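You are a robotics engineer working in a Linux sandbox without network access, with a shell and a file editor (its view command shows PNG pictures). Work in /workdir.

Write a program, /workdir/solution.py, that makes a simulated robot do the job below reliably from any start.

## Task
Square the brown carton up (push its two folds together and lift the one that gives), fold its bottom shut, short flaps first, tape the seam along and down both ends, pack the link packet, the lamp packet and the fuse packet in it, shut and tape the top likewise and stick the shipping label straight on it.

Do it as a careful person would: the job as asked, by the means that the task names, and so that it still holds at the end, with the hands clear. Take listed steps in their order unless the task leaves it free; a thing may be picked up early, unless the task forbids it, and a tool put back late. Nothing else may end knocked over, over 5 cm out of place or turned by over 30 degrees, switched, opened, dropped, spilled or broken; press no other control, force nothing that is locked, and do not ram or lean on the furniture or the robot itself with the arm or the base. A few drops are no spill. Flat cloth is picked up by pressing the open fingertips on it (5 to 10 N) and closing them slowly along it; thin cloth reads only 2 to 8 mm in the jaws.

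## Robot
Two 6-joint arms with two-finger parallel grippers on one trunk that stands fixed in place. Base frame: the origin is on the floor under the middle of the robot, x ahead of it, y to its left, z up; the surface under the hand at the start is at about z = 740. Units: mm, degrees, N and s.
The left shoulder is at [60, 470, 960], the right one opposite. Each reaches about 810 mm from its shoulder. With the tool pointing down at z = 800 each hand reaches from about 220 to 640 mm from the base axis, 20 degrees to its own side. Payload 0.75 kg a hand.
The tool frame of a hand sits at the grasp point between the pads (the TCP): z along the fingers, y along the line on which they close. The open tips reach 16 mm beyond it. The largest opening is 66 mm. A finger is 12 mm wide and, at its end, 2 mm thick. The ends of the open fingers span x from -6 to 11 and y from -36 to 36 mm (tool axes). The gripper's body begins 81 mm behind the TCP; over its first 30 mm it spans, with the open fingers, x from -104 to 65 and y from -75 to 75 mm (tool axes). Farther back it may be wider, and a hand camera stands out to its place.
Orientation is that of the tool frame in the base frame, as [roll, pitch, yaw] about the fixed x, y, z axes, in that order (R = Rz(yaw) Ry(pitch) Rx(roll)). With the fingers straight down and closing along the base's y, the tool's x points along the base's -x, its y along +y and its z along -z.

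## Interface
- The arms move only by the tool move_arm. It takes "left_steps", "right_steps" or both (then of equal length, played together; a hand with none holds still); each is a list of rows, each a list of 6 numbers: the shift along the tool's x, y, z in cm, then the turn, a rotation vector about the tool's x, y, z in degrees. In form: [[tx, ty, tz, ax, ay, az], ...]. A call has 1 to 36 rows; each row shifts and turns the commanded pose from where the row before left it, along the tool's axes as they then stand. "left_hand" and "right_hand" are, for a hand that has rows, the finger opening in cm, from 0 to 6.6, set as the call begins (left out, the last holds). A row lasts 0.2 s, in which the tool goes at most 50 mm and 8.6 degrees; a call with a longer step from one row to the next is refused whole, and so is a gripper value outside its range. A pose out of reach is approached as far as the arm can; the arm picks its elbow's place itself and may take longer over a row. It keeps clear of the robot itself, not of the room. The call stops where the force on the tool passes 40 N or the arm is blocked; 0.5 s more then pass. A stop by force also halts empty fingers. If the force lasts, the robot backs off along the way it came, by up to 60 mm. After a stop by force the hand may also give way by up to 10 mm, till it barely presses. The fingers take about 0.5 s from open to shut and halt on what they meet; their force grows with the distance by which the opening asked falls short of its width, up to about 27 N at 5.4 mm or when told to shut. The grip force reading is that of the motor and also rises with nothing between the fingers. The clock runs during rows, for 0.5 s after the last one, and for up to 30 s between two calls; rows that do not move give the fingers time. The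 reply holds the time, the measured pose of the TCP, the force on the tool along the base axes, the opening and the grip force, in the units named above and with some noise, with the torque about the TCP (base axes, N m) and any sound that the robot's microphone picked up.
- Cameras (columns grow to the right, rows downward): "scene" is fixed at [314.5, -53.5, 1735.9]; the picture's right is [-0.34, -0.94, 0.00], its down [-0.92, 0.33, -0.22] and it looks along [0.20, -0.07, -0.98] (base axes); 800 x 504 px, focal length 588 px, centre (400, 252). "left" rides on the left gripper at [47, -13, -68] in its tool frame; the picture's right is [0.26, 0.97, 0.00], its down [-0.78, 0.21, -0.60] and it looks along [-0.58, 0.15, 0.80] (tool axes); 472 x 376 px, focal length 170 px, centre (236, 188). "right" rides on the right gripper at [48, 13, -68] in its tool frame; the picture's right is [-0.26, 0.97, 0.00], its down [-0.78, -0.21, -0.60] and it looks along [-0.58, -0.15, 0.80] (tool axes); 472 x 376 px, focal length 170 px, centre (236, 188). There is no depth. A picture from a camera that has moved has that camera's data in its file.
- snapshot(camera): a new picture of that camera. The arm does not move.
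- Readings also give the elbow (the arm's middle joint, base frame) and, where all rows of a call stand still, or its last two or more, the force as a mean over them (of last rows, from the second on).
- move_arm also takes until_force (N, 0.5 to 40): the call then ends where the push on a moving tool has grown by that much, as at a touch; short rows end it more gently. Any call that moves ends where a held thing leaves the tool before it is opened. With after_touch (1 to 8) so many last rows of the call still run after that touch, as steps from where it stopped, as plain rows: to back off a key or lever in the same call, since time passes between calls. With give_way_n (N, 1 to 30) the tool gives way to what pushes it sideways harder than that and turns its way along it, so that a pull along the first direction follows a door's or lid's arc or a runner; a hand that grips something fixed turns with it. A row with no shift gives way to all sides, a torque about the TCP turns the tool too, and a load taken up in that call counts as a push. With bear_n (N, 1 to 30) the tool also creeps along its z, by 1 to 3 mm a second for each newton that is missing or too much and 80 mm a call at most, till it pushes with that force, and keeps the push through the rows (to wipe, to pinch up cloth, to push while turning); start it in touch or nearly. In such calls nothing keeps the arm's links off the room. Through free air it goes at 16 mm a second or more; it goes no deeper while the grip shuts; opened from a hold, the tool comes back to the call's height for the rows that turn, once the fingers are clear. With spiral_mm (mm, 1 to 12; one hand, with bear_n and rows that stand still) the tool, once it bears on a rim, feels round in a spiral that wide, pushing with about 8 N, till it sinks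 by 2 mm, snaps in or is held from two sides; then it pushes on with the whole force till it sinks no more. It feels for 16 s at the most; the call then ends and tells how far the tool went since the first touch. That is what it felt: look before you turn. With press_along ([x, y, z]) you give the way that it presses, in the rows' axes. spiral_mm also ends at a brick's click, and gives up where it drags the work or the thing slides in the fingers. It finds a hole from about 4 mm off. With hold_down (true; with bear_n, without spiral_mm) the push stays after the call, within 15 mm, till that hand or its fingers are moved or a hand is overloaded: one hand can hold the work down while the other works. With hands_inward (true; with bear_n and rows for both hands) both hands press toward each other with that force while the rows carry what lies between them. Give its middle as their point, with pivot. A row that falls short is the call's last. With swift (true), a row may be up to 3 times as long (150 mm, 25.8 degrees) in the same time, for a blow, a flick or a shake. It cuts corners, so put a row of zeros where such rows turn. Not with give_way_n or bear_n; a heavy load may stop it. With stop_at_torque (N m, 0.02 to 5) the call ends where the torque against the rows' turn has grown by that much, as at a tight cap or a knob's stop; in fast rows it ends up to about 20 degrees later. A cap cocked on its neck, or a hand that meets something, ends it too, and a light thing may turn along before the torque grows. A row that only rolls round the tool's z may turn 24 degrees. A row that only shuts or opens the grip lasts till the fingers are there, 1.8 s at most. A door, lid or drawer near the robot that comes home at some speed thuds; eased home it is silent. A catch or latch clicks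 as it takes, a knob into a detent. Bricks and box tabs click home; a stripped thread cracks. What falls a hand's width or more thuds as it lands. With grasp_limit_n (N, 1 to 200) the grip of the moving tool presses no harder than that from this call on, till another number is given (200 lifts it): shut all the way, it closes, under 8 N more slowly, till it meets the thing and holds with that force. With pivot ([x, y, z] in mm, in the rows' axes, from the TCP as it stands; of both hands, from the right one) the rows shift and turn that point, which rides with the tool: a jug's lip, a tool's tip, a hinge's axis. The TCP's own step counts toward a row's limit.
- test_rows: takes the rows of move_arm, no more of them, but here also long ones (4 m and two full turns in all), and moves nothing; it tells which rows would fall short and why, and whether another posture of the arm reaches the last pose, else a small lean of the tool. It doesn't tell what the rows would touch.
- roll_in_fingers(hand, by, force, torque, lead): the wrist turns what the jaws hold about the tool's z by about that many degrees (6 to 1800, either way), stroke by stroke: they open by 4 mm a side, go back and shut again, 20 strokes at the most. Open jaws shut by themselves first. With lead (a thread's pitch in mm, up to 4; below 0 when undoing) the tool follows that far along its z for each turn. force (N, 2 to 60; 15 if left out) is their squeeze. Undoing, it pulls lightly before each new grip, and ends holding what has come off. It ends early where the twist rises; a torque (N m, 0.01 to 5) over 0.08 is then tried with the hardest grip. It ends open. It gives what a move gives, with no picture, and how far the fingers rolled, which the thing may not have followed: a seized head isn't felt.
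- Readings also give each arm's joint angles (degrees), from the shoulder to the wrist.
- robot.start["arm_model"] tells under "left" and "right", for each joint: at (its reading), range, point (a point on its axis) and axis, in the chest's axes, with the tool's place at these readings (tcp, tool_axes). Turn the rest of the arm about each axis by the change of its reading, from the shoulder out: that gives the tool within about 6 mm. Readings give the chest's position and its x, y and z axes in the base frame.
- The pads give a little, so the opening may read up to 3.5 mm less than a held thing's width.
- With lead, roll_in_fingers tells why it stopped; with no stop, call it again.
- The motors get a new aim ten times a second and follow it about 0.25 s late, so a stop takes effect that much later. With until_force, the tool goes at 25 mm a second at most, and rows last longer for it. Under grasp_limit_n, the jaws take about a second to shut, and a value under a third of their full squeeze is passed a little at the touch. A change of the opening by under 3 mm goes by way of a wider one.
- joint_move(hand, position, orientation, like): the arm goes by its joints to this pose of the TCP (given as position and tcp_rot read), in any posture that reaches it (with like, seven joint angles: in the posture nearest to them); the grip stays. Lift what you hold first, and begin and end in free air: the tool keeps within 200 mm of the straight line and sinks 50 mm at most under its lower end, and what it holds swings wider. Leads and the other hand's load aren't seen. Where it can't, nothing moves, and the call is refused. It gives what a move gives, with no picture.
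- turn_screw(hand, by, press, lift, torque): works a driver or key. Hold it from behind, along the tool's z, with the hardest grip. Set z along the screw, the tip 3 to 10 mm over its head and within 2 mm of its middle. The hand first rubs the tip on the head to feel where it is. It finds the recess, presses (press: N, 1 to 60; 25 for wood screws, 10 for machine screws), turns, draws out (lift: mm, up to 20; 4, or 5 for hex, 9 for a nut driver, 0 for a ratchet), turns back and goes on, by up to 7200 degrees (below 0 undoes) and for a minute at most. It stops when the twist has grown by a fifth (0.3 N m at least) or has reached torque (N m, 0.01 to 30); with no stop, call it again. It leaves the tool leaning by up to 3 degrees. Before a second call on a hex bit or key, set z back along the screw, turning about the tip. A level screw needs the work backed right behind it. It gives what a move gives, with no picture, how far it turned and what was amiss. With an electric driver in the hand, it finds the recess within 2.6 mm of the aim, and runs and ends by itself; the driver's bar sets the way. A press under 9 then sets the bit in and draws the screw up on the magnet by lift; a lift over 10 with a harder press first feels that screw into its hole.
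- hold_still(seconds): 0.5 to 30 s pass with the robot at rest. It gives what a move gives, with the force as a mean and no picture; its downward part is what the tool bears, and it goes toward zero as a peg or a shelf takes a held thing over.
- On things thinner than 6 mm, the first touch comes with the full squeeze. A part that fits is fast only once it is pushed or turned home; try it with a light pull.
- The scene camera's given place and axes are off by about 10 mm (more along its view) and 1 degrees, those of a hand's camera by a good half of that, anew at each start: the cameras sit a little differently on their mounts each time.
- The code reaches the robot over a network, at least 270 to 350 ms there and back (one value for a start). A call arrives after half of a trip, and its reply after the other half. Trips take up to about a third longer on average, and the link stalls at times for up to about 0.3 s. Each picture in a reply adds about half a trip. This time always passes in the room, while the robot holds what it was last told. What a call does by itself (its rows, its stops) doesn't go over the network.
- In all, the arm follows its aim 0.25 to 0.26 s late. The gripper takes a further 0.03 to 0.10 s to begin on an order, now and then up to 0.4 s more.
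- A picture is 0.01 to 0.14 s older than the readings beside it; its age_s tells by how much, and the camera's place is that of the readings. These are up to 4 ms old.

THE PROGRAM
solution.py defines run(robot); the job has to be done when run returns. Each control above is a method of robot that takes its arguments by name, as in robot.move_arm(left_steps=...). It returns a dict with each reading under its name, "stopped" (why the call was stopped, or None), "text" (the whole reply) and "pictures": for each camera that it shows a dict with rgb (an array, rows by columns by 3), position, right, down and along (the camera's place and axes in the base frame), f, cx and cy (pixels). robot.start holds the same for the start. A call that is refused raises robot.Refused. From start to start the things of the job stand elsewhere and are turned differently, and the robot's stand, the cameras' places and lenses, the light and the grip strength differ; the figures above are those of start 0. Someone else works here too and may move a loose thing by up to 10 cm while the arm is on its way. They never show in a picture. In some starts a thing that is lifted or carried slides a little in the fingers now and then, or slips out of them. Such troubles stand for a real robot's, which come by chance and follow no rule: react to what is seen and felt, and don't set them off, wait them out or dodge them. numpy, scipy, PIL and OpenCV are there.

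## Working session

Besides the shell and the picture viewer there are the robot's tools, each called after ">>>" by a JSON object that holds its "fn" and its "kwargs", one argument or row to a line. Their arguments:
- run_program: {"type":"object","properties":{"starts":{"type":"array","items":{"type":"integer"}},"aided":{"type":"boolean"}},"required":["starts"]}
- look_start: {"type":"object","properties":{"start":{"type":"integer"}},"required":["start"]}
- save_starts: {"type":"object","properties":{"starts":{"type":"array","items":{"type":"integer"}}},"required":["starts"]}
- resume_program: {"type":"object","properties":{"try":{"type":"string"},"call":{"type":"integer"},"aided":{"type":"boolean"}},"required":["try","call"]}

Start 0 reads:
time_s: 0.0
left_position: [341.5, 87.4, 1020.9]
left_tcp_rot: [179.2, -0.6, 179.7]
left_ft_force: [-0.4, 0.1, -1.0]
left_moment: [0.0, -0.03, 0.0]
left_gripper_width: 66.1
left_finger_force: 0.0
left_joint angles: [53.6, 24.5, 0.0, 63.2, 0.0, 93.3, 53.3]
left_elbow: [166.0, 326.0, 1207.8]
right_position: [373.4, -184.9, 993.8]
right_tcp_rot: [-179.5, -0.7, -179.8]
right_ft_force: [-0.2, -0.4, 0.0]
right_moment: [0.0, 0.01, -0.04]
right_gripper_width: 66.1
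right_finger_force: 0.1
right_joint angles: [42.2, 13.9, 0.0, 84.5, 0.1, 82.5, 42.0]
right_elbow: [156.1, -383.1, 1237.2]
chest position: [-0.1, -0.0, 960.2]
chest axes: [[1.0, -0.0004, 0.0], [0.0004, 1.0, 0.0], [0.0, 0.0, 1.0]]
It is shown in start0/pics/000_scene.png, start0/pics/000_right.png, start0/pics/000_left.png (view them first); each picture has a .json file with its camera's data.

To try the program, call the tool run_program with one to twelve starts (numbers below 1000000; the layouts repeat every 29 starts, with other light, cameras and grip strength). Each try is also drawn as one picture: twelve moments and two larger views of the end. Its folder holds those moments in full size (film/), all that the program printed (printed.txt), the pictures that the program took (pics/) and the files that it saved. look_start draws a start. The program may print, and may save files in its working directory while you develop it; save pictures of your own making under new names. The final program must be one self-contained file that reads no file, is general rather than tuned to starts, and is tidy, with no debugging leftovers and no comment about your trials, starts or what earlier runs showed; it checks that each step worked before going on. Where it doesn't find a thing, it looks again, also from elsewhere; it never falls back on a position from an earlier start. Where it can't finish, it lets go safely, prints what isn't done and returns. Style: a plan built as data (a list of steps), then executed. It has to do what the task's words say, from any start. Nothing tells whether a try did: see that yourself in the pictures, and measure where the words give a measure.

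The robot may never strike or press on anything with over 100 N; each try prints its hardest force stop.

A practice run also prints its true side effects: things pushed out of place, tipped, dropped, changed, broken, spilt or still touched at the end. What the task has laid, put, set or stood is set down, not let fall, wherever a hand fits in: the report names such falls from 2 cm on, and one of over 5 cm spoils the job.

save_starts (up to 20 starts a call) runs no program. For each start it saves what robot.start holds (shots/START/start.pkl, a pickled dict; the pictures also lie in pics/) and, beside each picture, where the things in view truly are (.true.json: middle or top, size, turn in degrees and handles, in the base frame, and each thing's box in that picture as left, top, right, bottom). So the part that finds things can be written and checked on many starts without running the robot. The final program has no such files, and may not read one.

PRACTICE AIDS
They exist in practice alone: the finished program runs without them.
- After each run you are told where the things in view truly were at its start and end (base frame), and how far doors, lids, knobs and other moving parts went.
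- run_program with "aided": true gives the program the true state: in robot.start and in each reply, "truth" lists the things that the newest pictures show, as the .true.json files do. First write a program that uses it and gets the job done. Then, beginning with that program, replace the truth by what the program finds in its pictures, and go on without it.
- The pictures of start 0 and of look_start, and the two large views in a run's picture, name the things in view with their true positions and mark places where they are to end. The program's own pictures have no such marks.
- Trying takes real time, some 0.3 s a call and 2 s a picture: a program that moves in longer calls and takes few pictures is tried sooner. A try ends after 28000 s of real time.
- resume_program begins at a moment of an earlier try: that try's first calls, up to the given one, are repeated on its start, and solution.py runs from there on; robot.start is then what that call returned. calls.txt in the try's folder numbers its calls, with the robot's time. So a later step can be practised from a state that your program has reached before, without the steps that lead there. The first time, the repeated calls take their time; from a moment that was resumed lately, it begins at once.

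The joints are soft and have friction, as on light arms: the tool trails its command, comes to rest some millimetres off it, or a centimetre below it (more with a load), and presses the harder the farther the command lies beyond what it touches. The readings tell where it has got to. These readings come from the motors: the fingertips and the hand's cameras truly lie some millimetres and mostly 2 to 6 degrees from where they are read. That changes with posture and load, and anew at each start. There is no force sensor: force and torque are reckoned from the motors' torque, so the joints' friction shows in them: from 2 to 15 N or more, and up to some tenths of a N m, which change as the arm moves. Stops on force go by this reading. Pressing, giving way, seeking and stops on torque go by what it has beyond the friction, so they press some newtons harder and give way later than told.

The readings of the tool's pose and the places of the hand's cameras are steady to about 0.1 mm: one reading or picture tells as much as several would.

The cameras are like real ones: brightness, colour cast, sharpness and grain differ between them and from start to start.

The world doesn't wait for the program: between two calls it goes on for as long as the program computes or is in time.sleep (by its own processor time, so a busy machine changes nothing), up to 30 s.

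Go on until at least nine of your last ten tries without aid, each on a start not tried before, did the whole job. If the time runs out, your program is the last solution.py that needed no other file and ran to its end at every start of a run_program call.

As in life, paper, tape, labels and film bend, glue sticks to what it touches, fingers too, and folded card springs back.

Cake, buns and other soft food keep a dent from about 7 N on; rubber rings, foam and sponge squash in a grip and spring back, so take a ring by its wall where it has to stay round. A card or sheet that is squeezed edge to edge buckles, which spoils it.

```bash
cd /workdir; ls -laR . | head -50; cat start0/pics/*.json; nproc; free -g; python3 -V
```

```text
.:
total 16
drwxr-xr-x  4 agent agent 4096 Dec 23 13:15 .
drwxr-xr-x 22 root  root  4096 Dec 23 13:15 ..
drwxr-xr-x  2 agent agent 4096 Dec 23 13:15 pics
drwxr-xr-x  3 agent agent 4096 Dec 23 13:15 start0

./pics:
total 8
drwxr-xr-x 2 agent agent 4096 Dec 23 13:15 .
drwxr-xr-x 4 agent agent 4096 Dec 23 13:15 ..

./start0:
total 12
drwxr-xr-x 3 agent agent 4096 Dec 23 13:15 .
drwxr-xr-x 4 agent agent 4096 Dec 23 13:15 ..
drwxr-xr-x 2 agent agent 4096 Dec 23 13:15 pics

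./start0/pics:
total 988
drwxr-xr-x 2 agent agent   4096 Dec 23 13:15 .
drwxr-xr-x 3 agent agent   4096 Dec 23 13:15 ..
-rw-r--r-- 1 agent agent    195 Jan  1  1970 000_left.json
-rw-r--r-- 1 agent agent 224638 Jan  1  1970 000_left.png
-rw-r--r-- 1 agent agent    199 Jan  1  1970 000_right.json
-rw-r--r-- 1 agent agent 231767 Jan  1  1970 000_right.png
-rw-r--r-- 1 agent agent    197 Jan  1  1970 000_scene.json
-rw-r--r-- 1 agent agent 530227 Jan  1  1970 000_scene.png
{"position": [295.1, 73.0, 1089.5], "right": [-0.2523, 0.9675, 0.0165], "down": [0.7829, 0.1941, 0.5911], "along": [0.5686, 0.1621, -0.8064], "f": 170.0, "cx": 236.0, "cy": 188.0, "age_s": 0.044}{"position": [327.6, -172.8, 1061.2], "right": [0.2515, 0.9678, -0.0106], "down": [0.7838, -0.1973, 0.5888], "along": [0.5678, -0.1564, -0.8082], "f": 170.0, "cx": 236.0, "cy": 188.0, "age_s": 0.022}{"position": [314.5, -53.5, 1735.9], "right": [-0.3358, -0.9419, 0.0], "down": [-0.9196, 0.3279, -0.2165], "along": [0.2039, -0.0727, -0.9763], "f": 587.8, "cx": 400.0, "cy": 252.0, "age_s": 0.071}2
               total        used        free      shared  buff/cache   available
Mem:               3           0           3           0           0           3
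Swap:              0           0           0
Python 3.13.15
```

View /workdir/start0/pics/000_scene.png

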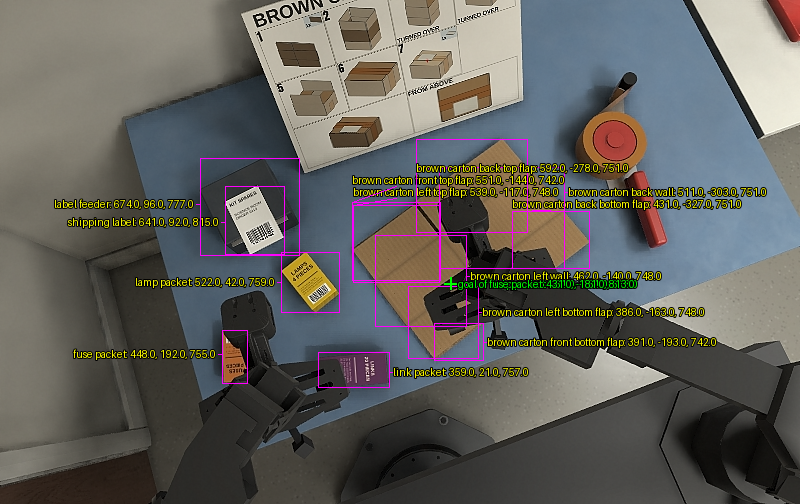

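View /workdir/start0/pics/000_right.png

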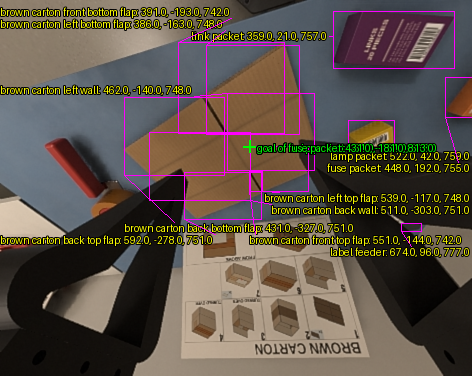

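View /workdir/start0/pics/000_left.png

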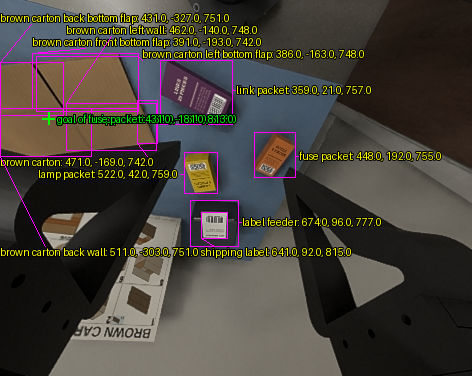

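>>> {"fn": "save_starts", "kwargs": {
  "starts": [0,1,2,3,4,5,6,7,8,9,10,11,12,13,14,15,16,17,18]
}}

```text
shots/0: start.pkl, pics/000_scene.true.json, pics/000_right.true.json, pics/000_left.true.json
shots/1: start.pkl, pics/000_scene.true.json, pics/000_right.true.json, pics/000_left.true.json
shots/2: start.pkl, pics/000_scene.true.json, pics/000_right.true.json, pics/000_left.true.json
shots/3: start.pkl, pics/000_scene.true.json, pics/000_right.true.json, pics/000_left.true.json
shots/4: start.pkl, pics/000_scene.true.json, pics/000_right.true.json, pics/000_left.true.json
shots/5: start.pkl, pics/000_scene.true.json, pics/000_right.true.json, pics/000_left.true.json
shots/6: start.pkl, pics/000_scene.true.json, pics/000_right.true.json, pics/000_left.true.json
shots/7: start.pkl, pics/000_scene.true.json, pics/000_right.true.json, pics/000_left.true.json
shots/8: start.pkl, pics/000_scene.true.json, pics/000_right.true.json, pics/000_left.true.json
shots/9: start.pkl, pics/000_scene.true.json, pics/000_right.true.json, pics/000_left.true.json
shots/10: start.pkl, pics/000_scene.true.json, pics/000_right.true.json, pics/000_left.true.json
shots/11: start.pkl, pics/000_scene.true.json, pics/000_right.true.json, pics/000_left.true.json
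shots/12: start.pkl, pics/000_scene.true.json, pics/000_right.true.json, pics/000_left.true.json
shots/13: start.pkl, pics/000_scene.true.json, pics/000_right.true.json, pics/000_left.true.json
shots/14: start.pkl, pics/000_scene.true.json, pics/000_right.true.json, pics/000_left.true.json
shots/15: start.pkl, pics/000_scene.true.json, pics/000_right.true.json, pics/000_left.true.json
shots/16: start.pkl, pics/000_scene.true.json, pics/000_right.true.json, pics/000_left.true.json
shots/17: start.pkl, pics/000_scene.true.json, pics/000_right.true.json, pics/000_left.true.json
shots/18: start.pkl, pics/000_scene.true.json, pics/000_right.true.json, pics/000_left.true.json
```

```bash
cd /workdir; ls -R shots/0; python3 -c "
import json,pickle
for t in json.load(open('shots/0/pics/000_scene.true.json')): print(t)
d=pickle.load(open('shots/0/start.pkl','rb'))
for k,v in d.items():
    if k!='pictures': print(k,v)
    else:
        for c,p in v.items(): print(c,{a:(b if a!='rgb' else b.shape) for a,b in p.items()})
"; cat shots/0/pics/000_scene.true.json | head -c 5000
```

```text
shots/0:
pics
start.pkl

shots/0/pics:
000_left.json
000_left.png
000_left.true.json
000_right.json
000_right.png
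000_right.true.json
000_scene.json
000_scene.png
000_scene.true.json
time_s
things
stopped None
text time_s: 0.0
left_position: [341.5, 87.4, 1020.9]
left_tcp_rot: [179.2, -0.6, 179.7]
left_ft_force: [-0.4, 0.1, -1.0]
left_moment: [0.0, -0.03, 0.0]
left_gripper_width: 66.1
left_finger_force: 0.0
left_joint angles: [53.6, 24.5, 0.0, 63.2, 0.0, 93.3, 53.3]
left_elbow: [166.0, 326.0, 1207.8]
right_position: [373.4, -184.9, 993.8]
right_tcp_rot: [-179.5, -0.7, -179.8]
right_ft_force: [-0.2, -0.4, 0.0]
right_moment: [0.0, 0.01, -0.04]
right_gripper_width: 66.1
right_finger_force: 0.1
right_joint angles: [42.2, 13.9, 0.0, 84.5, 0.1, 82.5, 42.0]
right_elbow: [156.1, -383.1, 1237.2]
chest position: [-0.1, -0.0, 960.2]
chest axes: [[1.0, -0.0004, 0.0], [0.0004, 1.0, 0.0], [0.0, 0.0, 1.0]]
time_s 0.0
left_position [341.5, 87.4, 1020.9]
left_tcp_rot [179.2, -0.6, 179.7]
left_ft_force [-0.4, 0.1, -1.0]
left_moment [0.0, -0.03, 0.0]
left_gripper_width 66.1
left_finger_force 0.0
left_joint angles [53.6, 24.5, 0.0, 63.2, 0.0, 93.3, 53.3]
left_elbow [166.0, 326.0, 1207.8]
right_position [373.4, -184.9, 993.8]
right_tcp_rot [-179.5, -0.7, -179.8]
right_ft_force [-0.2, -0.4, 0.0]
right_moment [0.0, 0.01, -0.04]
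right_gripper_width 66.1
right_finger_force 0.1
right_joint angles [42.2, 13.9, 0.0, 84.5, 0.1, 82.5, 42.0]
right_elbow [156.1, -383.1, 1237.2]
chest position [-0.1, -0.0, 960.2]
chest axes [[1.0, -0.0004, 0.0], [0.0004, 1.0, 0.0], [0.0, 0.0, 1.0]]
scene {'position': array([ 314.5,  -53.5, 1735.9]), 'right': array([-0.3358, -0.9419,  0.    ]), 'down': array([-0.9196,  0.3279, -0.2165]), 'along': array([ 0.2039, -0.0727, -0.9763]), 'f': 587.8, 'cx': 400.0, 'cy': 252.0, 'age_s': 0.071, 'rgb': (504, 800, 3)}
right {'position': array([ 327.6, -172.8, 1061.2]), 'right': array([ 0.2515,  0.9678, -0.0106]), 'down': array([ 0.7838, -0.1973,  0.5888]), 'along': array([ 0.5678, -0.1564, -0.8082]), 'f': 170.0, 'cx': 236.0, 'cy': 188.0, 'age_s': 0.022, 'rgb': (376, 472, 3)}
left {'position': array([ 295.1,   73. , 1089.5]), 'right': array([-0.2523,  0.9675,  0.0165]), 'down': array([0.7829, 0.1941, 0.5911]), 'along': array([ 0.5686,  0.1621, -0.8064]), 'f': 170.0, 'cx': 236.0, 'cy': 188.0, 'age_s': 0.044, 'rgb': (376, 472, 3)}
arm_model {'left': {'at': [53.63, 24.49, 0.0, 63.18, 0.05, 93.33, 53.33], 'range': [[-175.0, 175.0], [-104.0, 70.0], [0.0, 0.0], [2.0, 178.0], [-175.0, 175.0], [-105.0, 126.0], [-175.0, 175.0]], 'point': [[60.0, 470.0, -48.0], [60.0, 470.0, 0.0], [60.0, 470.0, 0.0], [165.9, 326.2, 248.3], [284.4, 165.3, 256.5], [343.6, 84.9, 260.5], [342.5, 86.3, 155.8]], 'axis': [[0.0, 0.0, -1.0], [0.8052, 0.593, 0.0], [0.0, 0.0, 0.0], [0.8052, 0.593, 0.0], [-0.5925, 0.8045, -0.0407], [0.8052, 0.593, -0.0008], [0.011, -0.0136, 0.9998]], 'slides': [False, False, False, False, False, False, False], 'tcp': [341.5, 87.6, 60.8], 'tool_axes': [[-0.9999, 0.0044, 0.0103], [0.0045, 0.9999, 0.0135], [-0.0102, 0.0136, -0.9999]]}, 'right': {'at': [42.24, 13.88, 0.0, 84.48, 0.11, 82.48, 41.98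], 'range': [[-175.0, 175.0], [-104.0, 70.0], [0.0, 0.0], [2.0, 178.0], [-175.0, 175.0], [-105.0, 126.0], [-175.0, 175.0]], 'point': [[60.0, -470.0, -48.1], [60.0, -470.0, 0.0], [60.0, -470.0, 0.0], [156.1, -382.7, 276.9], [302.6, -249.7, 247.9], [375.8, -183.2, 233.3], [374.5, -184.1, 128.6]], 'axis': [[0.0, 0.0, 1.0], [-0.6723, 0.7403, 0.0], [0.0, 0.0, 0.0], [-0.6723, 0.7403, 0.0], [0.7324, 0.6651, -0.1455], [-0.6721, 0.7405, 0.0019], [-0.0121, -0.0084, -0.9999]], 'slides': [False, False, False, False, False, False, False], 'tcp': [373.5, -184.9, 33.6], 'tool_axes': [[-0.9999, -0.0035, 0.0114], [-0.0036, 1.0, -0.0084], [-0.0113, -0.0084, -0.9999]]}}
{"time_s": 0.0, "things": [{"name": "brown carton", "centre": [471.0, -169.0, 742.0], "size": [200.0, 96.0, 4.0], "yaw": -73.0, "tilt": 0, "foot_top_z": [740.0, 743.0]}, {"name": "link packet", "centre": [359.0, 21.0, 757.0], "size": [50.0, 110.0, 35.0], "yaw": 165.0, "tilt": 0, "foot_top_z": [740.0, 775.0], "box": [318, 352, 389, 387]}, {"name": "brown carton inside", "top": [431.0, -181.0, 813.0], "size": [188.0, 128.0], "yaw": -73.0}, {"name": "lamp packet", "centre": [522.0, 42.0, 759.0], "size": [52.0, 85.0, 38.0], "yaw": -70.0, "tilt": 0, "foot_top_z": [740.0, 778.0], "box": [281, 252, 339, 312]}, {"name": "fuse packet", "centre": [448.0, 192.0, 755.0], "size": [45.0, 85.0, 30.0], "yaw": 75.0, "tilt": 0, "foot_top_z": [740.0, 770.0], "box": [222, 330, 247, 383]}, {"name": "shipping label", "centre": [641.0, 92.0, 815.0], "size": [60.0, 100.0, 0.0], "yaw": -82.0, "tilt": 0, "foot_top_z": [814.0, 816.0], "box": [225, 186, 284, 254]}, {"name": "brown carton left bottom flap", "centre": [386.0, -163.0, 748.0], "handles": [[366.0, -192.0, 749.0]], "moves": "turns", "axis": [0.29, -0.96, 0.03], "pivot": [420.0, -153.0, 748.0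], "now": 0.0, "shut_open": [90.0, 0.0], "box": [408, 286, 478, 358]}, {"name": "brown carton front bottom flap", "centre": [391.0, -193.0, 742.0], "handles": [[355.0, -170.0, 742.0]], "moves": "turns", "axis": [-0.29, 0.96, 0.0], "pivot": [425.0, -182.0, 742.0], "now": 0.0, "shut_open": [90.0, 0.0], "box": [434, 323, 483, 360]}, {"name": "brown carton left wall", "centre": [462.0, -140.0, 748.0], "moves": "turns", "axis": [-0.96, -0.29, 0.0], "pivot": [483.0, -207.0, 749.0], "now": 2.0, "shut_open": [90.0, 0.0], "box": [375, 235, 466, 326]}, {"name": "brown carton back bottom flap", "centre": [431.0, -327.0, 751.0], "handles": [[414.0, -366.0, 751.0]], "moves": "turns", "axis": [0.29, -0.96, 0.0], "pivot": [465.0, -316.0, 751.0], "now": 0.0, "shut_open": [90.0, 0.0], "box": [512, 211, 589, 268]}, {"name": "brown carton left top flap", "centre": [539.0, -117.0, 748.0], "handles": [[565.0, -109.0, 748.0]], "moves": "turns", "axis": [-0.29, 0.96, -0.03], "pivot": [505.0, -127.0, 748.0], "now": 0.0, "shut_open": [90.0, 0.0], "box": [353, 205, 439, 282]}, {"name": "brown carton back wall", "centre": [511.0, -303.0, 751.0], "moves": "turns", "axis": [-0.96, -0.29, 0.0], "pivot": [540.0, -398.0, 749.0], "now": 178.0, "shut_open": [90.0, 0.0], "box": [439, 167, 564, 268]}, {"name": "brown carton front top flap", "centre": [551.0, -144.0, 742.0], "handles": [[578.0, -137.0, 742.0]], "moves": "turns", "axis": [0.29, -0.96, 0.0], "pivot": [517.0, -155.0, 742.0], "now": 0.0, "shut_open": [90.0, 0.0], "box": [352, 202, 440, 280]}, {"name": "brown carton back top flap", "centre": [592.0, -278.0, 751.0], "handles": [[618.0, -271.0, 751.0]], "moves": "turns", "axis": [-0.29, 0.96, 0.0], "pivot": [558.0, -289.0, 751.0], "now": 0.0, "shut_open": [90.0, 0.0], "box": [416, 139, 527, 232]},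 {"name": "label feeder", "centre": [674.0, 96.0, 777.0], "size": [120.0, 118.0, 75.0], "yaw": -82.0, "tilt": 0, "foot_top_z": [740.0, 815.0], "box": [200, 158, 299, 255]}]}
```

```bash
cd /workdir; mkdir -p tmp; cat > tmp/mont.py <<'E'
import sys,cv2,numpy as np
def mont(files,out,cols=2,scale=1.0):
    ims=[cv2.imread(f) if isinstance(f,str) else f for f in files]
    ims=[cv2.resize(i,None,fx=scale,fy=scale,interpolation=cv2.INTER_CUBIC if scale>1 else cv2.INTER_AREA) for i in ims]
    h=max(i.shape[0] for i in ims);w=max(i.shape[1] for i in ims)
    rows=(len(ims)+cols-1)//cols
    M=np.zeros((rows*h,cols*w,3),np.uint8)
    for k,i in enumerate(ims):
        M[k//cols*h:k//cols*h+i.shape[0],k%cols*w:k%cols*w+i.shape[1]]=i
    cv2.imwrite(out,M)
if __name__=='__main__':
    mont(sys.argv[4:],sys.argv[1],int(sys.argv[2]),float(sys.argv[3]))
E
python3 tmp/mont.py tmp/a.png 3 0.8 shots/{0,1,2,3,4,5,6,7,8}/pics/000_scene.png
python3 tmp/mont.py tmp/b.png 3 0.8 shots/{9,10,11,12,13,14,15,16,17}/pics/000_scene.png
python3 -c "
import json,pickle
for s in range(19):
    T={}
    for c in ['scene','left','right']:
        for t in json.load(open(f'shots/{s}/pics/000_{c}.true.json'))['things']: T[t['name']]=t
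    d=pickle.load(open(f'shots/{s}/start.pkl','rb'))
    print(s,d['chest position'],d['pictures']['scene']['position'],d['pictures']['scene']['f'],d['arm_model']['left']['point'][1])
    for n,t in T.items():
        if 'size' in t and 'centre' in t: print('   ',n,t['centre'],t['size'],t['yaw'])
        elif 'inside' in n: print('   ',t)
        elif 'flap' not in n and 'wall' not in n: print('   ',t)
" | head -100
```

```text
0 [-0.1, -0.0, 960.2] [ 314.5  -53.5 1735.9] 587.8 [60.0, 470.0, 0.0]
    brown carton [471.0, -169.0, 742.0] [200.0, 96.0, 4.0] -73.0
    link packet [359.0, 21.0, 757.0] [50.0, 110.0, 35.0] 165.0
    {'name': 'brown carton inside', 'top': [431.0, -181.0, 813.0], 'size': [188.0, 128.0], 'yaw': -73.0}
    lamp packet [522.0, 42.0, 759.0] [52.0, 85.0, 38.0] -70.0
    fuse packet [448.0, 192.0, 755.0] [45.0, 85.0, 30.0] 75.0
    shipping label [641.0, 92.0, 815.0] [60.0, 100.0, 0.0] -82.0
    label feeder [674.0, 96.0, 777.0] [120.0, 118.0, 75.0] -82.0
1 [-0.2, -0.0, 960.0] [  91.5  288.4 2046.5] 692.4 [60.0, 470.0, 0.0]
    brown carton [376.0, -131.0, 742.0] [200.0, 96.0, 4.0] -86.0
    link packet [467.0, 31.0, 757.0] [50.0, 110.0, 35.0] 99.0
    {'name': 'brown carton inside', 'top': [334.0, -134.0, 813.0], 'size': [188.0, 128.0], 'yaw': -86.0}
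    lamp packet [474.0, 145.0, 759.0] [52.0, 85.0, 38.0] 129.0
    fuse packet [298.0, 165.0, 755.0] [45.0, 85.0, 30.0] 112.0
    shipping label [573.0, 90.0, 815.0] [60.0, 100.0, 0.0] -90.0
    label feeder [606.0, 90.0, 777.0] [120.0, 118.0, 75.0] -90.0
2 [0.0, -0.1, 960.0] [ 168.6  134.3 1777.5] 548.4 [60.0, 470.0, 0.0]
    brown carton [381.0, -176.0, 742.0] [200.0, 96.0, 4.0] -93.0
    link packet [387.0, 40.0, 757.0] [50.0, 110.0, 35.0] 49.0
    {'name': 'brown carton inside', 'top': [339.0, -173.0, 813.0], 'size': [188.0, 128.0], 'yaw': -93.0}
    lamp packet [432.0, 204.0, 759.0] [52.0, 85.0, 38.0] 15.0
    fuse packet [330.0, 230.0, 755.0] [45.0, 85.0, 30.0] 26.0
    shipping label [570.0, 143.0, 815.0] [60.0, 100.0, 0.0] -88.0
    red tape gun [481.0, -518.0, 769.0] [307.0, 125.0, 58.0] 19.0
    carton leaflet [769.0, -270.0, 873.0] [420.0, 193.0, 265.0] -88.0
3 [-0.1, 0.2, 960.1] [ 192.1  -51.  2050.4] 692.4 [60.0, 470.0, 0.0]
    link packet [482.0, 71.0, 757.0] [50.0, 110.0, 35.0] 67.0
    {'name': 'brown carton inside', 'top': [514.0, -161.0, 813.0], 'size': [188.0, 128.0], 'yaw': -102.0}
    lamp packet [592.0, 225.0, 759.0] [52.0, 85.0, 38.0] -55.0
    fuse packet [441.0, 210.0, 755.0] [45.0, 85.0, 30.0] 119.0
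    shipping label [609.0, 62.0, 815.0] [60.0, 100.0, 0.0] -98.0
    label feeder [641.0, 58.0, 777.0] [120.0, 118.0, 75.0] -98.0
4 [0.0, -0.0, 960.0] [ 319.9   51.6 1733.5] 609.8 [60.0, 470.0, 0.0]
    brown carton [398.0, -224.0, 742.0] [200.0, 96.0, 4.0] -82.0
    link packet [512.0, 19.0, 757.0] [50.0, 110.0, 35.0] 142.0
    {'name': 'brown carton inside', 'top': [356.0, -230.0, 813.0], 'size': [188.0, 128.0], 'yaw': -82.0}
    lamp packet [505.0, 176.0, 759.0] [52.0, 85.0, 38.0] 14.0
    fuse packet [389.0, 21.0, 755.0] [45.0, 85.0, 30.0] -100.0
    shipping label [630.0, 99.0, 815.0] [60.0, 100.0, 0.0] -76.0
5 [0.1, 0.1, 959.9] [ 222.9  -61.5 1743.9] 620.3 [60.0, 470.0, 0.0]
    brown carton [406.0, -207.0, 742.0] [200.0, 96.0, 4.0] -58.0
    link packet [562.0, -110.0, 757.0] [50.0, 110.0, 35.0] 27.0
    {'name': 'brown carton inside', 'top': [370.0, -229.0, 813.0], 'size': [188.0, 128.0], 'yaw': -58.0}
    lamp packet [302.0, 115.0, 759.0] [52.0, 85.0, 38.0] -9.0
    fuse packet [438.0, -8.0, 755.0] [45.0, 85.0, 30.0] -60.0
    shipping label [487.0, 144.0, 815.0] [60.0, 100.0, 0.0] -93.0
    label feeder [520.0, 142.0, 777.0] [120.0, 118.0, 75.0] -93.0
    red tape gun [450.0, -566.0, 769.0] [307.0, 125.0, 58.0] 14.0
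6 [-0.0, -0.2, 960.0] [ 225.   230.9 1731.9] 544.4 [60.0, 470.0, 0.0]
    brown carton [420.0, -140.0, 742.0] [200.0, 96.0, 4.0] -90.0
    link packet [428.0, 64.0, 757.0] [50.0, 110.0, 35.0] -68.0
    {'name': 'brown carton inside', 'top': [378.0, -140.0, 813.0], 'size': [188.0, 128.0], 'yaw': -90.0}
    lamp packet [398.0, 224.0, 759.0] [52.0, 85.0, 38.0] -66.0
    fuse packet [302.0, 61.0, 755.0] [45.0, 85.0, 30.0] -161.0
    shipping label [573.0, 90.0, 815.0] [60.0, 100.0, 0.0] -90.0
    label feeder [606.0, 90.0, 777.0] [120.0, 118.0, 75.0] -90.0
7 [0.1, -0.0, 960.1] [ 224.2 -296.8 1720.8] 692.4 [60.0, 470.0, 0.0]
    link packet [372.0, 25.0, 757.0] [50.0, 110.0, 35.0] 34.0
    {'name': 'brown carton inside', 'top': [527.0, -158.0, 813.0], 'size': [188.0, 128.0], 'yaw': -137.0}
    lamp packet [537.0, 59.0, 759.0] [52.0, 85.0, 38.0] -88.0
    fuse packet [376.0, 155.0, 755.0] [45.0, 85.0, 30.0] 71.0
    shipping label [647.0, 72.0, 815.0] [60.0, 100.0, 0.0] -61.0
    label feeder [676.0, 88.0, 777.0] [120.0, 118.0, 75.0] -61.0
8 [-0.1, 0.1, 960.1] [ 274.1 -109.6 1775.2] 591.1 [60.0, 470.0, 0.0]
    brown carton [470.0, -190.0, 742.0] [200.0, 96.0, 4.0] -90.0
    link packet [356.0, 18.0, 757.0] [50.0, 110.0, 35.0] 134.0
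    {'name': 'brown carton inside', 'top': [428.0, -190.0, 813.0], 'size': [188.0, 128.0], 'yaw': -90.0}
    lamp packet [530.0, 101.0, 759.0] [52.0, 85.0, 38.0] 161.0
    fuse packet [353.0, 155.0, 755.0] [45.0, 85.0, 30.0] -119.0
    shipping label [623.0, 40.0, 815.0] [60.0, 100.0, 0.0] -90.0
    label feeder [656.0, 40.0, 777.0] [120.0, 118.0, 75.0] -90.0
9 [0.1, 0.0, 960.0] [ -52.5  -37.8 2064. ] 692.4 [60.0, 470.0, 0.0]
    brown carton [415.0, -190.0, 742.0] [200.0, 96.0, 4.0] -20.0
    link packet [493.0, 200.0, 757.0] [50.0, 110.0, 35.0] 118.0
    {'name': 'brown carton inside', 'top': [400.0, -230.0, 813.0], 'size': [188.0, 128.0], 'yaw': -20.0}
    lamp packet [379.0, 19.0, 759.0] [52.0, 85.0, 38.0] 14.0
    fuse packet [360.0, 242.0, 755.0] [45.0, 85.0, 30.0] 156.0
    shipping label [550.0, 69.0, 815.0] [60.0, 100.0, 0.0] -117.0
    label feeder [579.0, 54.0, 777.0] [120.0, 118.0, 75.0] -117.0
    red tape gun [502.0, -490.0, 769.0] [307.0, 125.0, 58.0] 5.0
10 [0.1, 0.1, 959.8] [ 264.7 -135.9 1787.5] 575.4 [60.0, 470.0, 0.0]
    link packet [381.0, 52.0, 757.0] [50.0, 110.0, 35.0] 133.0
    {'name': 'brown carton inside', 'top': [372.0, -157.0, 813.0], 'size': [188.0, 128.0], 'yaw': -113.0}
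    lamp packet [527.0, 128.0, 759.0] [52.0, 85.0, 38.0] -160.0
    fuse packet [390.0, 245.0, 755.0] [45.0, 85.0, 30.0] -112.0
    shipping label [615.0, 95.0, 815.0] [60.0, 100.0, 0.0] -97.0
    red tape gun [492.0, -500.0, 769.0] [307.0, 125.0, 58.0] 6.0
    carton leaflet [779.0, -257.0, 873.0] [420.0, 193.0, 265.0] -90.0
    label feeder [647.0, 91.0, 777.0] [120.0, 118.0, 75.0] -97.0
11 [-0.0, -0.1, 959.9] [ 217.5  -43.4 1691.5] 612.3 [60.0, 470.0, 0.0]
    brown carton [542.0, -241.0, 742.0] [200.0, 96.0, 4.0] -84.0
    link packet [449.0, -50.0, 757.0] [50.0, 110.0, 35.0] -179.0
    {'name': 'brown carton inside', 'top': [500.0, -246.0, 813.0], 'size': [188.0, 128.0], 'yaw': -84.0}
    lamp packet [504.0, 99.0, 759.0] [52.0, 85.0, 38.0] 174.0
    fuse packet [393.0, 161.0, 755.0] [45.0, 85.0, 30.0] 45.0
    shipping label [640.0, 76.0, 815.0] [60.0, 100.0, 0.0] -72.0
    red tape gun [511.0, -556.0, 769.0] [307.0, 125.0, 58.0] -3.0
    label feeder [672.0, 87.0, 777.0] [120.0, 118.0, 75.0] -72.0
12 [-0.1, 0.2, 960.1] [  85.2  -95.4 1778.7] 636.9 [60.0, 470.0, 0.0]
    brown carton [351.0, -215.0, 742.0] [200.0, 96.0, 4.0] -61.0Exception ignored on flushing sys.stdout:
BrokenPipeError: [Errno 32] Broken pipe
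```

View /workdir/tmp/a.png

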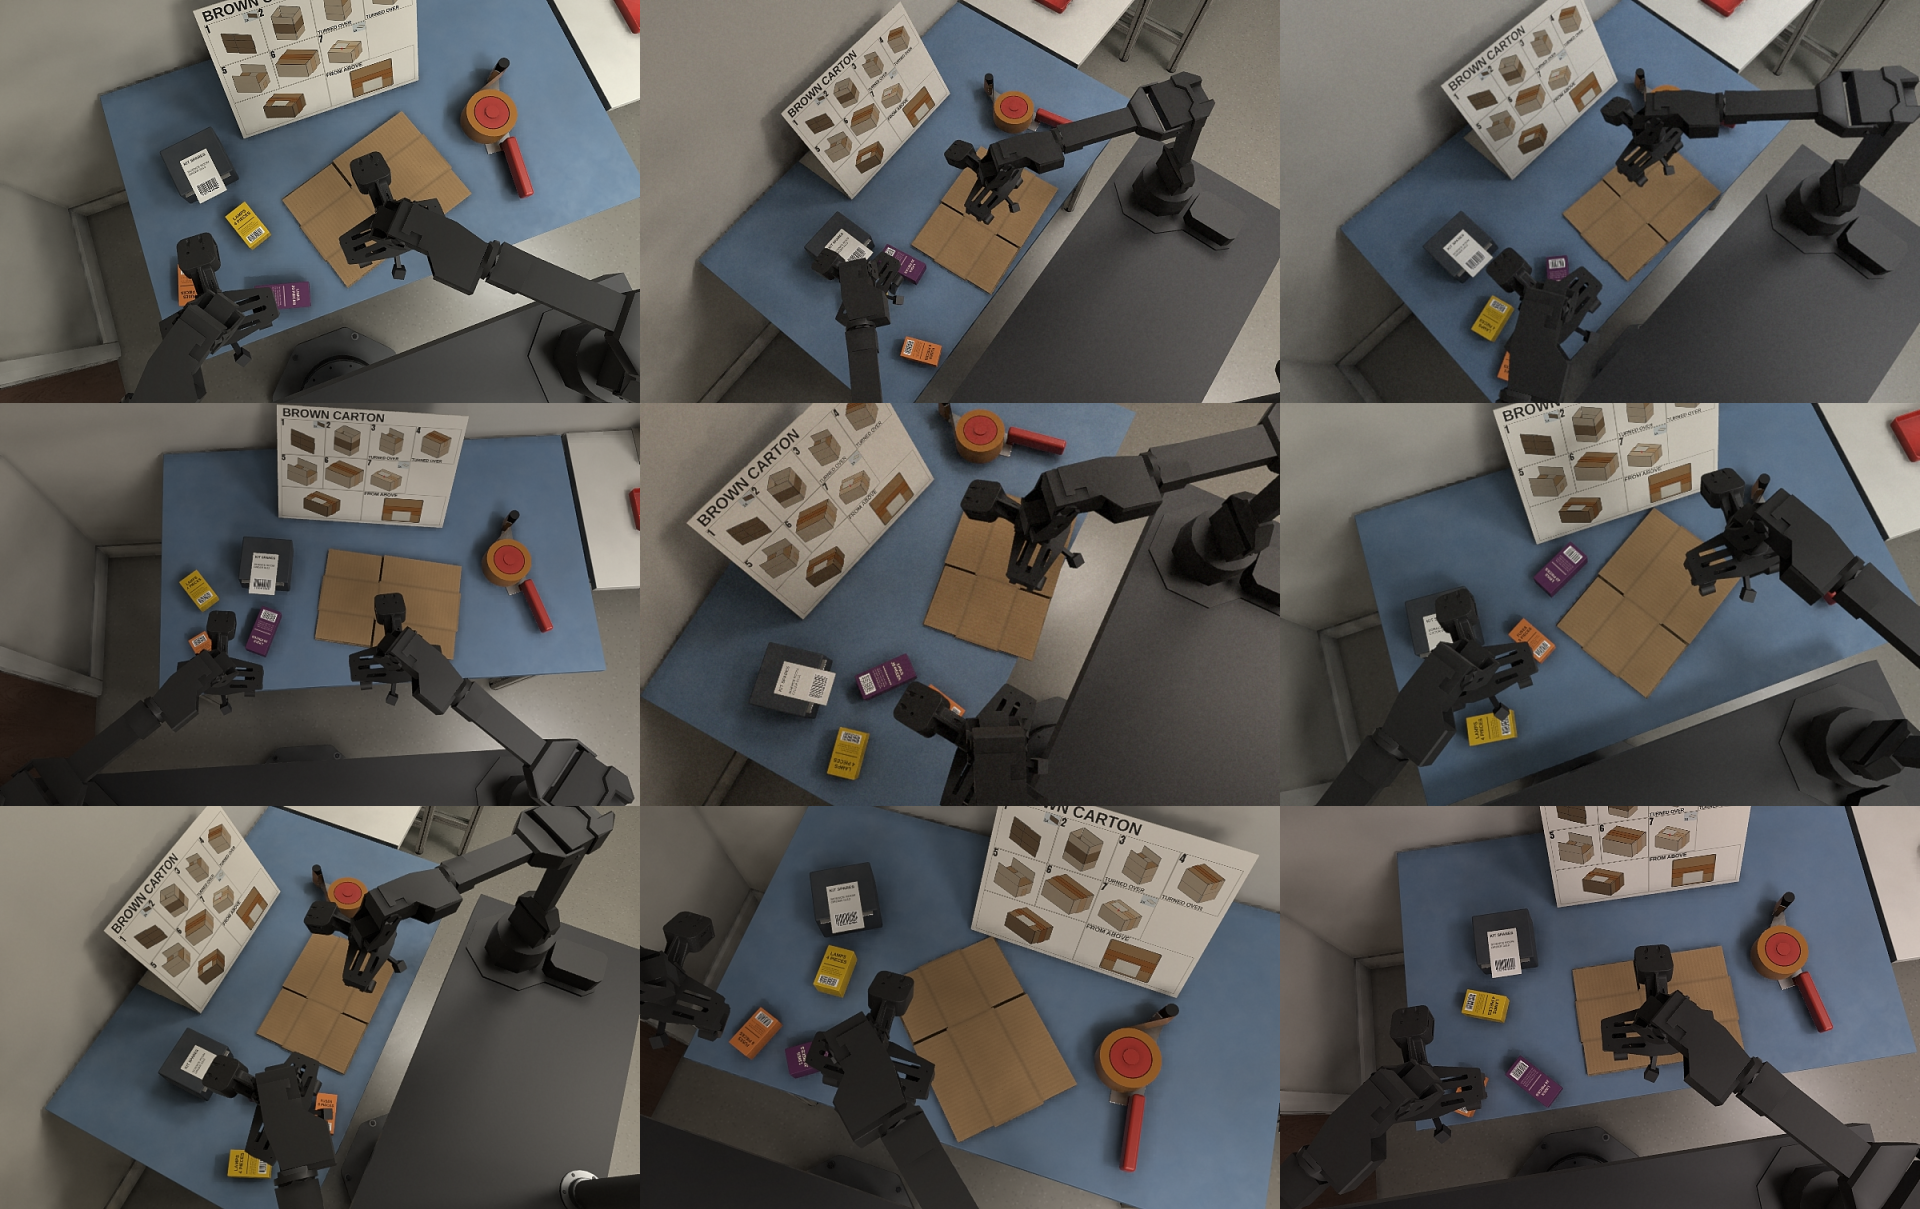

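View /workdir/tmp/b.png

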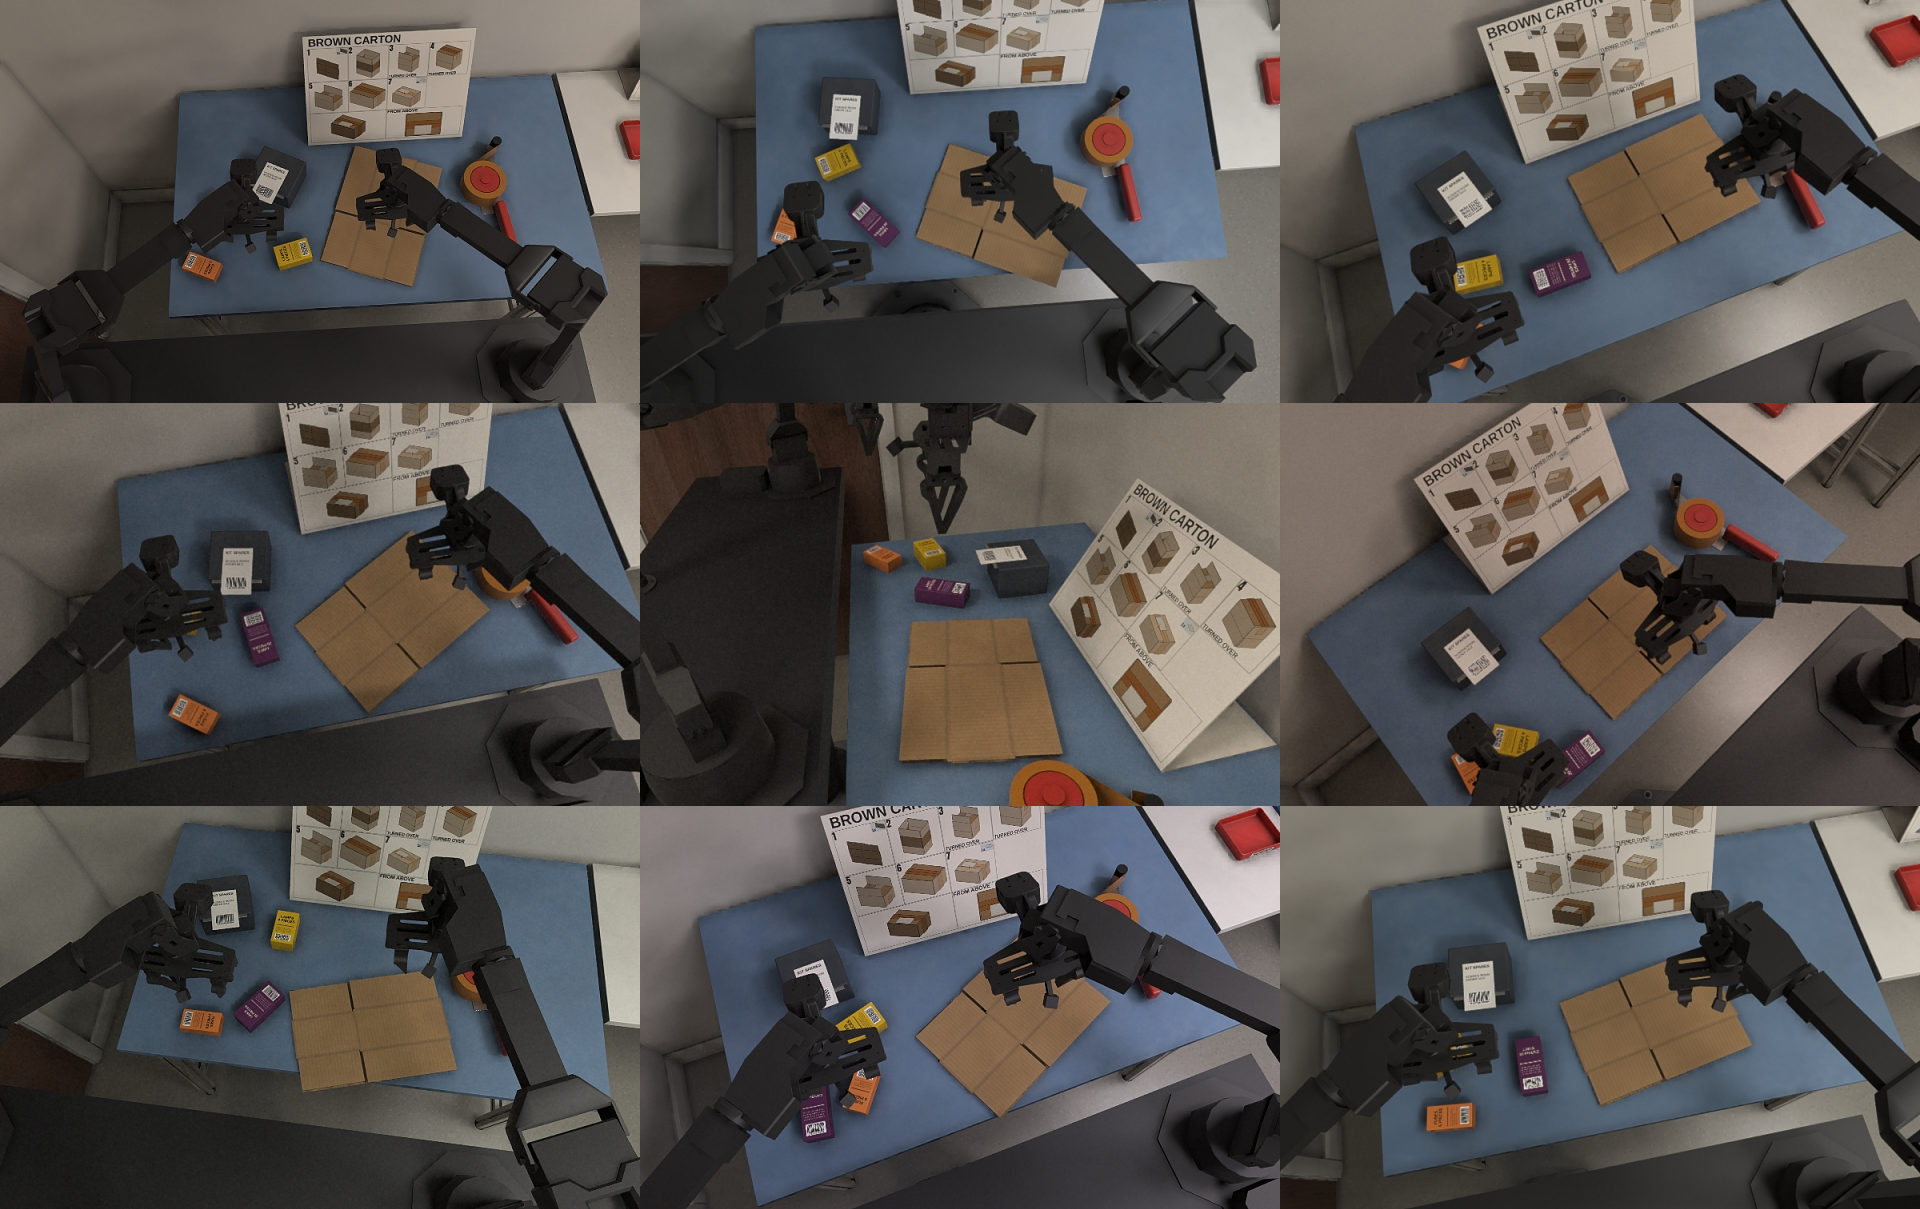

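```bash
cd /workdir; python3 -c "
import json,pickle,numpy as np
for s in range(19):
    T={}
    for c in ['scene','left','right']:
        for t in json.load(open(f'shots/{s}/pics/000_{c}.true.json'))['things']: T[t['name']]=t
    d=pickle.load(open(f'shots/{s}/start.pkl','rb'))
    f=lambda n:(f\"{T[n]['centre'][0]:.0f},{T[n]['centre'][1]:.0f},{T[n]['yaw']:.0f}\" if n in T else '-')
    print(s,'cam',d['pictures']['scene']['position'],'in',T['brown carton inside']['top'][:2],T['brown carton inside']['yaw'],'gun',f('red tape gun'),'leaf',f('carton leaflet'),'lab',f('shipping label'), set(T)-{'red tape gun','carton leaflet','shipping label','label feeder','link packet','lamp packet','fuse packet'}-{n for n in T if 'brown' in n})
    if s in (3,13):
        for n,t in T.items():
            if 'brown' in n or 'gun' in n: print('     ',{k:v for k,v in t.items() if k!='box'})
"
python3 -c "
import cv2
a=cv2.imread('shots/7/pics/000_scene.png')[0:250,400:800]
b=cv2.imread('shots/4/pics/000_scene.png')[0:280,40:400]
c=cv2.imread('shots/7/pics/000_scene.png')[230:470,520:720]
d=cv2.imread('shots/13/pics/000_scene.png')[90:470,500:800]
import sys;sys.path.append('tmp')
from mont import mont
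mont([a,b,c,d],'tmp/a.png',2,2.0)
"
```

```text
0 cam [ 314.5  -53.5 1735.9] in [431.0, -181.0] -73.0 gun - leaf - lab 641,92,-82 set()
1 cam [  91.5  288.4 2046.5] in [334.0, -134.0] -86.0 gun - leaf - lab 573,90,-90 set()
2 cam [ 168.6  134.3 1777.5] in [339.0, -173.0] -93.0 gun 481,-518,19 leaf 769,-270,-88 lab 570,143,-88 set()
3 cam [ 192.1  -51.  2050.4] in [514.0, -161.0] -102.0 gun - leaf - lab 609,62,-98 set()
      {'name': 'brown carton inside', 'top': [514.0, -161.0, 813.0], 'size': [188.0, 128.0], 'yaw': -102.0}
      {'name': 'brown carton back bottom flap', 'centre': [444.0, -289.0, 751.0], 'handles': [[410.0, -315.0, 751.0]], 'moves': 'turns', 'axis': [-0.21, -0.98, 0.0], 'pivot': [478.0, -297.0, 751.0], 'now': 0.0, 'shut_open': [90.0, 0.0]}
      {'name': 'brown carton front bottom flap', 'centre': [473.0, -152.0, 742.0], 'handles': [[453.0, -115.0, 742.0]], 'moves': 'turns', 'axis': [0.21, 0.98, 0.0], 'pivot': [508.0, -160.0, 742.0], 'now': 0.0, 'shut_open': [90.0, 0.0]}
      {'name': 'brown carton left bottom flap', 'centre': [483.0, -124.0, 748.0], 'handles': [[451.0, -140.0, 749.0]], 'moves': 'turns', 'axis': [-0.21, -0.98, 0.03], 'pivot': [518.0, -131.0, 748.0], 'now': 0.0, 'shut_open': [90.0, 0.0]}
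      {'name': 'brown carton back wall', 'centre': [526.0, -307.0, 751.0], 'moves': 'turns', 'axis': [-0.98, 0.21, 0.0], 'pivot': [505.0, -404.0, 749.0], 'now': 178.0, 'shut_open': [90.0, 0.0]}
      {'name': 'brown carton left wall', 'centre': [561.0, -140.0, 748.0], 'moves': 'turns', 'axis': [-0.98, 0.21, 0.0], 'pivot': [546.0, -209.0, 749.0], 'now': 2.0, 'shut_open': [90.0, 0.0]}
4 cam [ 319.9   51.6 1733.5] in [356.0, -230.0] -82.0 gun - leaf - lab 630,99,-76 set()
5 cam [ 222.9  -61.5 1743.9] in [370.0, -229.0] -58.0 gun 450,-566,14 leaf - lab 487,144,-93 set()
6 cam [ 225.   230.9 1731.9] in [378.0, -140.0] -90.0 gun - leaf - lab 573,90,-90 set()
7 cam [ 224.2 -296.8 1720.8] in [527.0, -158.0] -137.0 gun - leaf - lab 647,72,-61 set()
8 cam [ 274.1 -109.6 1775.2] in [428.0, -190.0] -90.0 gun - leaf - lab 623,40,-90 set()
9 cam [ -52.5  -37.8 2064. ] in [400.0, -230.0] -20.0 gun 502,-490,5 leaf - lab 550,69,-117 set()
10 cam [ 264.7 -135.9 1787.5] in [372.0, -157.0] -113.0 gun 492,-500,6 leaf 779,-257,-90 lab 615,95,-97 set()
11 cam [ 217.5  -43.4 1691.5] in [500.0, -246.0] -84.0 gun 511,-556,-3 leaf - lab 640,76,-72 set()
12 cam [  85.2  -95.4 1778.7] in [314.0, -236.0] -61.0 gun 399,-548,20 leaf - lab 521,20,-101 set()
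13 cam [ 304.  -874.3 1340. ] in [381.0, -203.0] -98.0 gun - leaf - lab 530,17,-90 set()
      {'name': 'brown carton inside', 'top': [381.0, -203.0, 813.0], 'size': [188.0, 128.0], 'yaw': -98.0}
      {'name': 'brown carton back bottom flap', 'centre': [321.0, -336.0, 751.0], 'handles': [[289.0, -364.0, 751.0]], 'moves': 'turns', 'axis': [-0.14, -0.99, 0.0], 'pivot': [356.0, -341.0, 751.0], 'now': 0.0, 'shut_open': [90.0, 0.0]}
      {'name': 'brown carton back wall', 'centre': [404.0, -347.0, 751.0], 'moves': 'turns', 'axis': [-0.99, 0.14, 0.0], 'pivot': [390.0, -446.0, 749.0], 'now': 178.0, 'shut_open': [90.0, 0.0]}
      {'name': 'brown carton right bottom flap', 'centre': [320.0, -366.0, 744.0], 'handles': [[296.0, -341.0, 743.0]], 'moves': 'turns', 'axis': [0.14, 0.99, -0.03], 'pivot': [356.0, -371.0, 744.0], 'now': -0.0, 'shut_open': [90.0, 0.0]}
      {'name': 'brown carton right wall', 'centre': [399.0, -377.0, 744.0], 'moves': 'turns', 'axis': [-0.99, 0.14, 0.0], 'pivot': [409.0, -308.0, 743.0], 'now': 2.0, 'shut_open': [90.0, 0.0]}
      {'name': 'brown carton front bottom flap', 'centre': [339.0, -197.0, 742.0], 'handles': [[317.0, -162.0, 742.0]], 'moves': 'turns', 'axis': [0.14, 0.99, 0.0], 'pivot': [375.0, -202.0, 742.0], 'now': 0.0, 'shut_open': [90.0, 0.0]}
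      {'name': 'brown carton back top flap', 'centre': [487.0, -359.0, 751.0], 'handles': [[514.0, -362.0, 751.0]], 'moves': 'turns', 'axis': [0.14, 0.99, 0.0], 'pivot': [451.0, -354.0, 751.0], 'now': 0.0, 'shut_open': [90.0, 0.0]}
      {'name': 'brown carton left bottom flap', 'centre': [347.0, -168.0, 748.0], 'handles': [[317.0, -187.0, 749.0]], 'moves': 'turns', 'axis': [-0.14, -0.99, 0.03], 'pivot': [383.0, -173.0, 748.0], 'now': 0.0, 'shut_open': [90.0, 0.0]}
      {'name': 'brown carton left wall', 'centre': [427.0, -179.0, 748.0], 'moves': 'turns', 'axis': [-0.99, 0.14, 0.0], 'pivot': [417.0, -248.0, 749.0], 'now': 2.0, 'shut_open': [90.0, 0.0]}
      {'name': 'brown carton right top flap', 'centre': [479.0, -388.0, 744.0], 'handles': [[506.0, -392.0, 744.0]], 'moves': 'turns', 'axis': [-0.14, -0.99, 0.03], 'pivot': [443.0, -383.0, 744.0], 'now': -0.0, 'shut_open': [90.0, 0.0]}
      {'name': 'brown carton front top flap', 'centre': [506.0, -220.0, 742.0], 'handles': [[533.0, -224.0, 742.0]], 'moves': 'turns', 'axis': [-0.14, -0.99, 0.0], 'pivot': [470.0, -215.0, 742.0], 'now': 0.0, 'shut_open': [90.0, 0.0]}
      {'name': 'brown carton left top flap', 'centre': [506.0, -190.0, 748.0], 'handles': [[533.0, -194.0, 748.0]], 'moves': 'turns', 'axis': [0.14, 0.99, -0.03], 'pivot': [470.0, -185.0, 748.0], 'now': 0.0, 'shut_open': [90.0, 0.0]}
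14 cam [ 227.8   59.6 1746.7] in [428.0, -190.0] -90.0 gun 514,-556,10 leaf - lab 623,40,-90 set()
15 cam [  85.4 -210.2 1702. ] in [351.0, -218.0] -74.0 gun 527,-519,14 leaf - lab 631,86,-74 set()
16 cam [ 125.4  -23.6 1691.6] in [347.0, -200.0] -65.0 gun - leaf 743,-216,-93 lab 591,106,-87 set()
17 cam [ 141.6 -102.6 1714.7] in [388.0, -232.0] -79.0 gun 499,-575,22 leaf - lab 564,44,-93 set()
18 cam [ 154.1  258.4 1869.5] in [399.0, -109.0] -82.0 gun - leaf - lab 663,144,-87 set()
```

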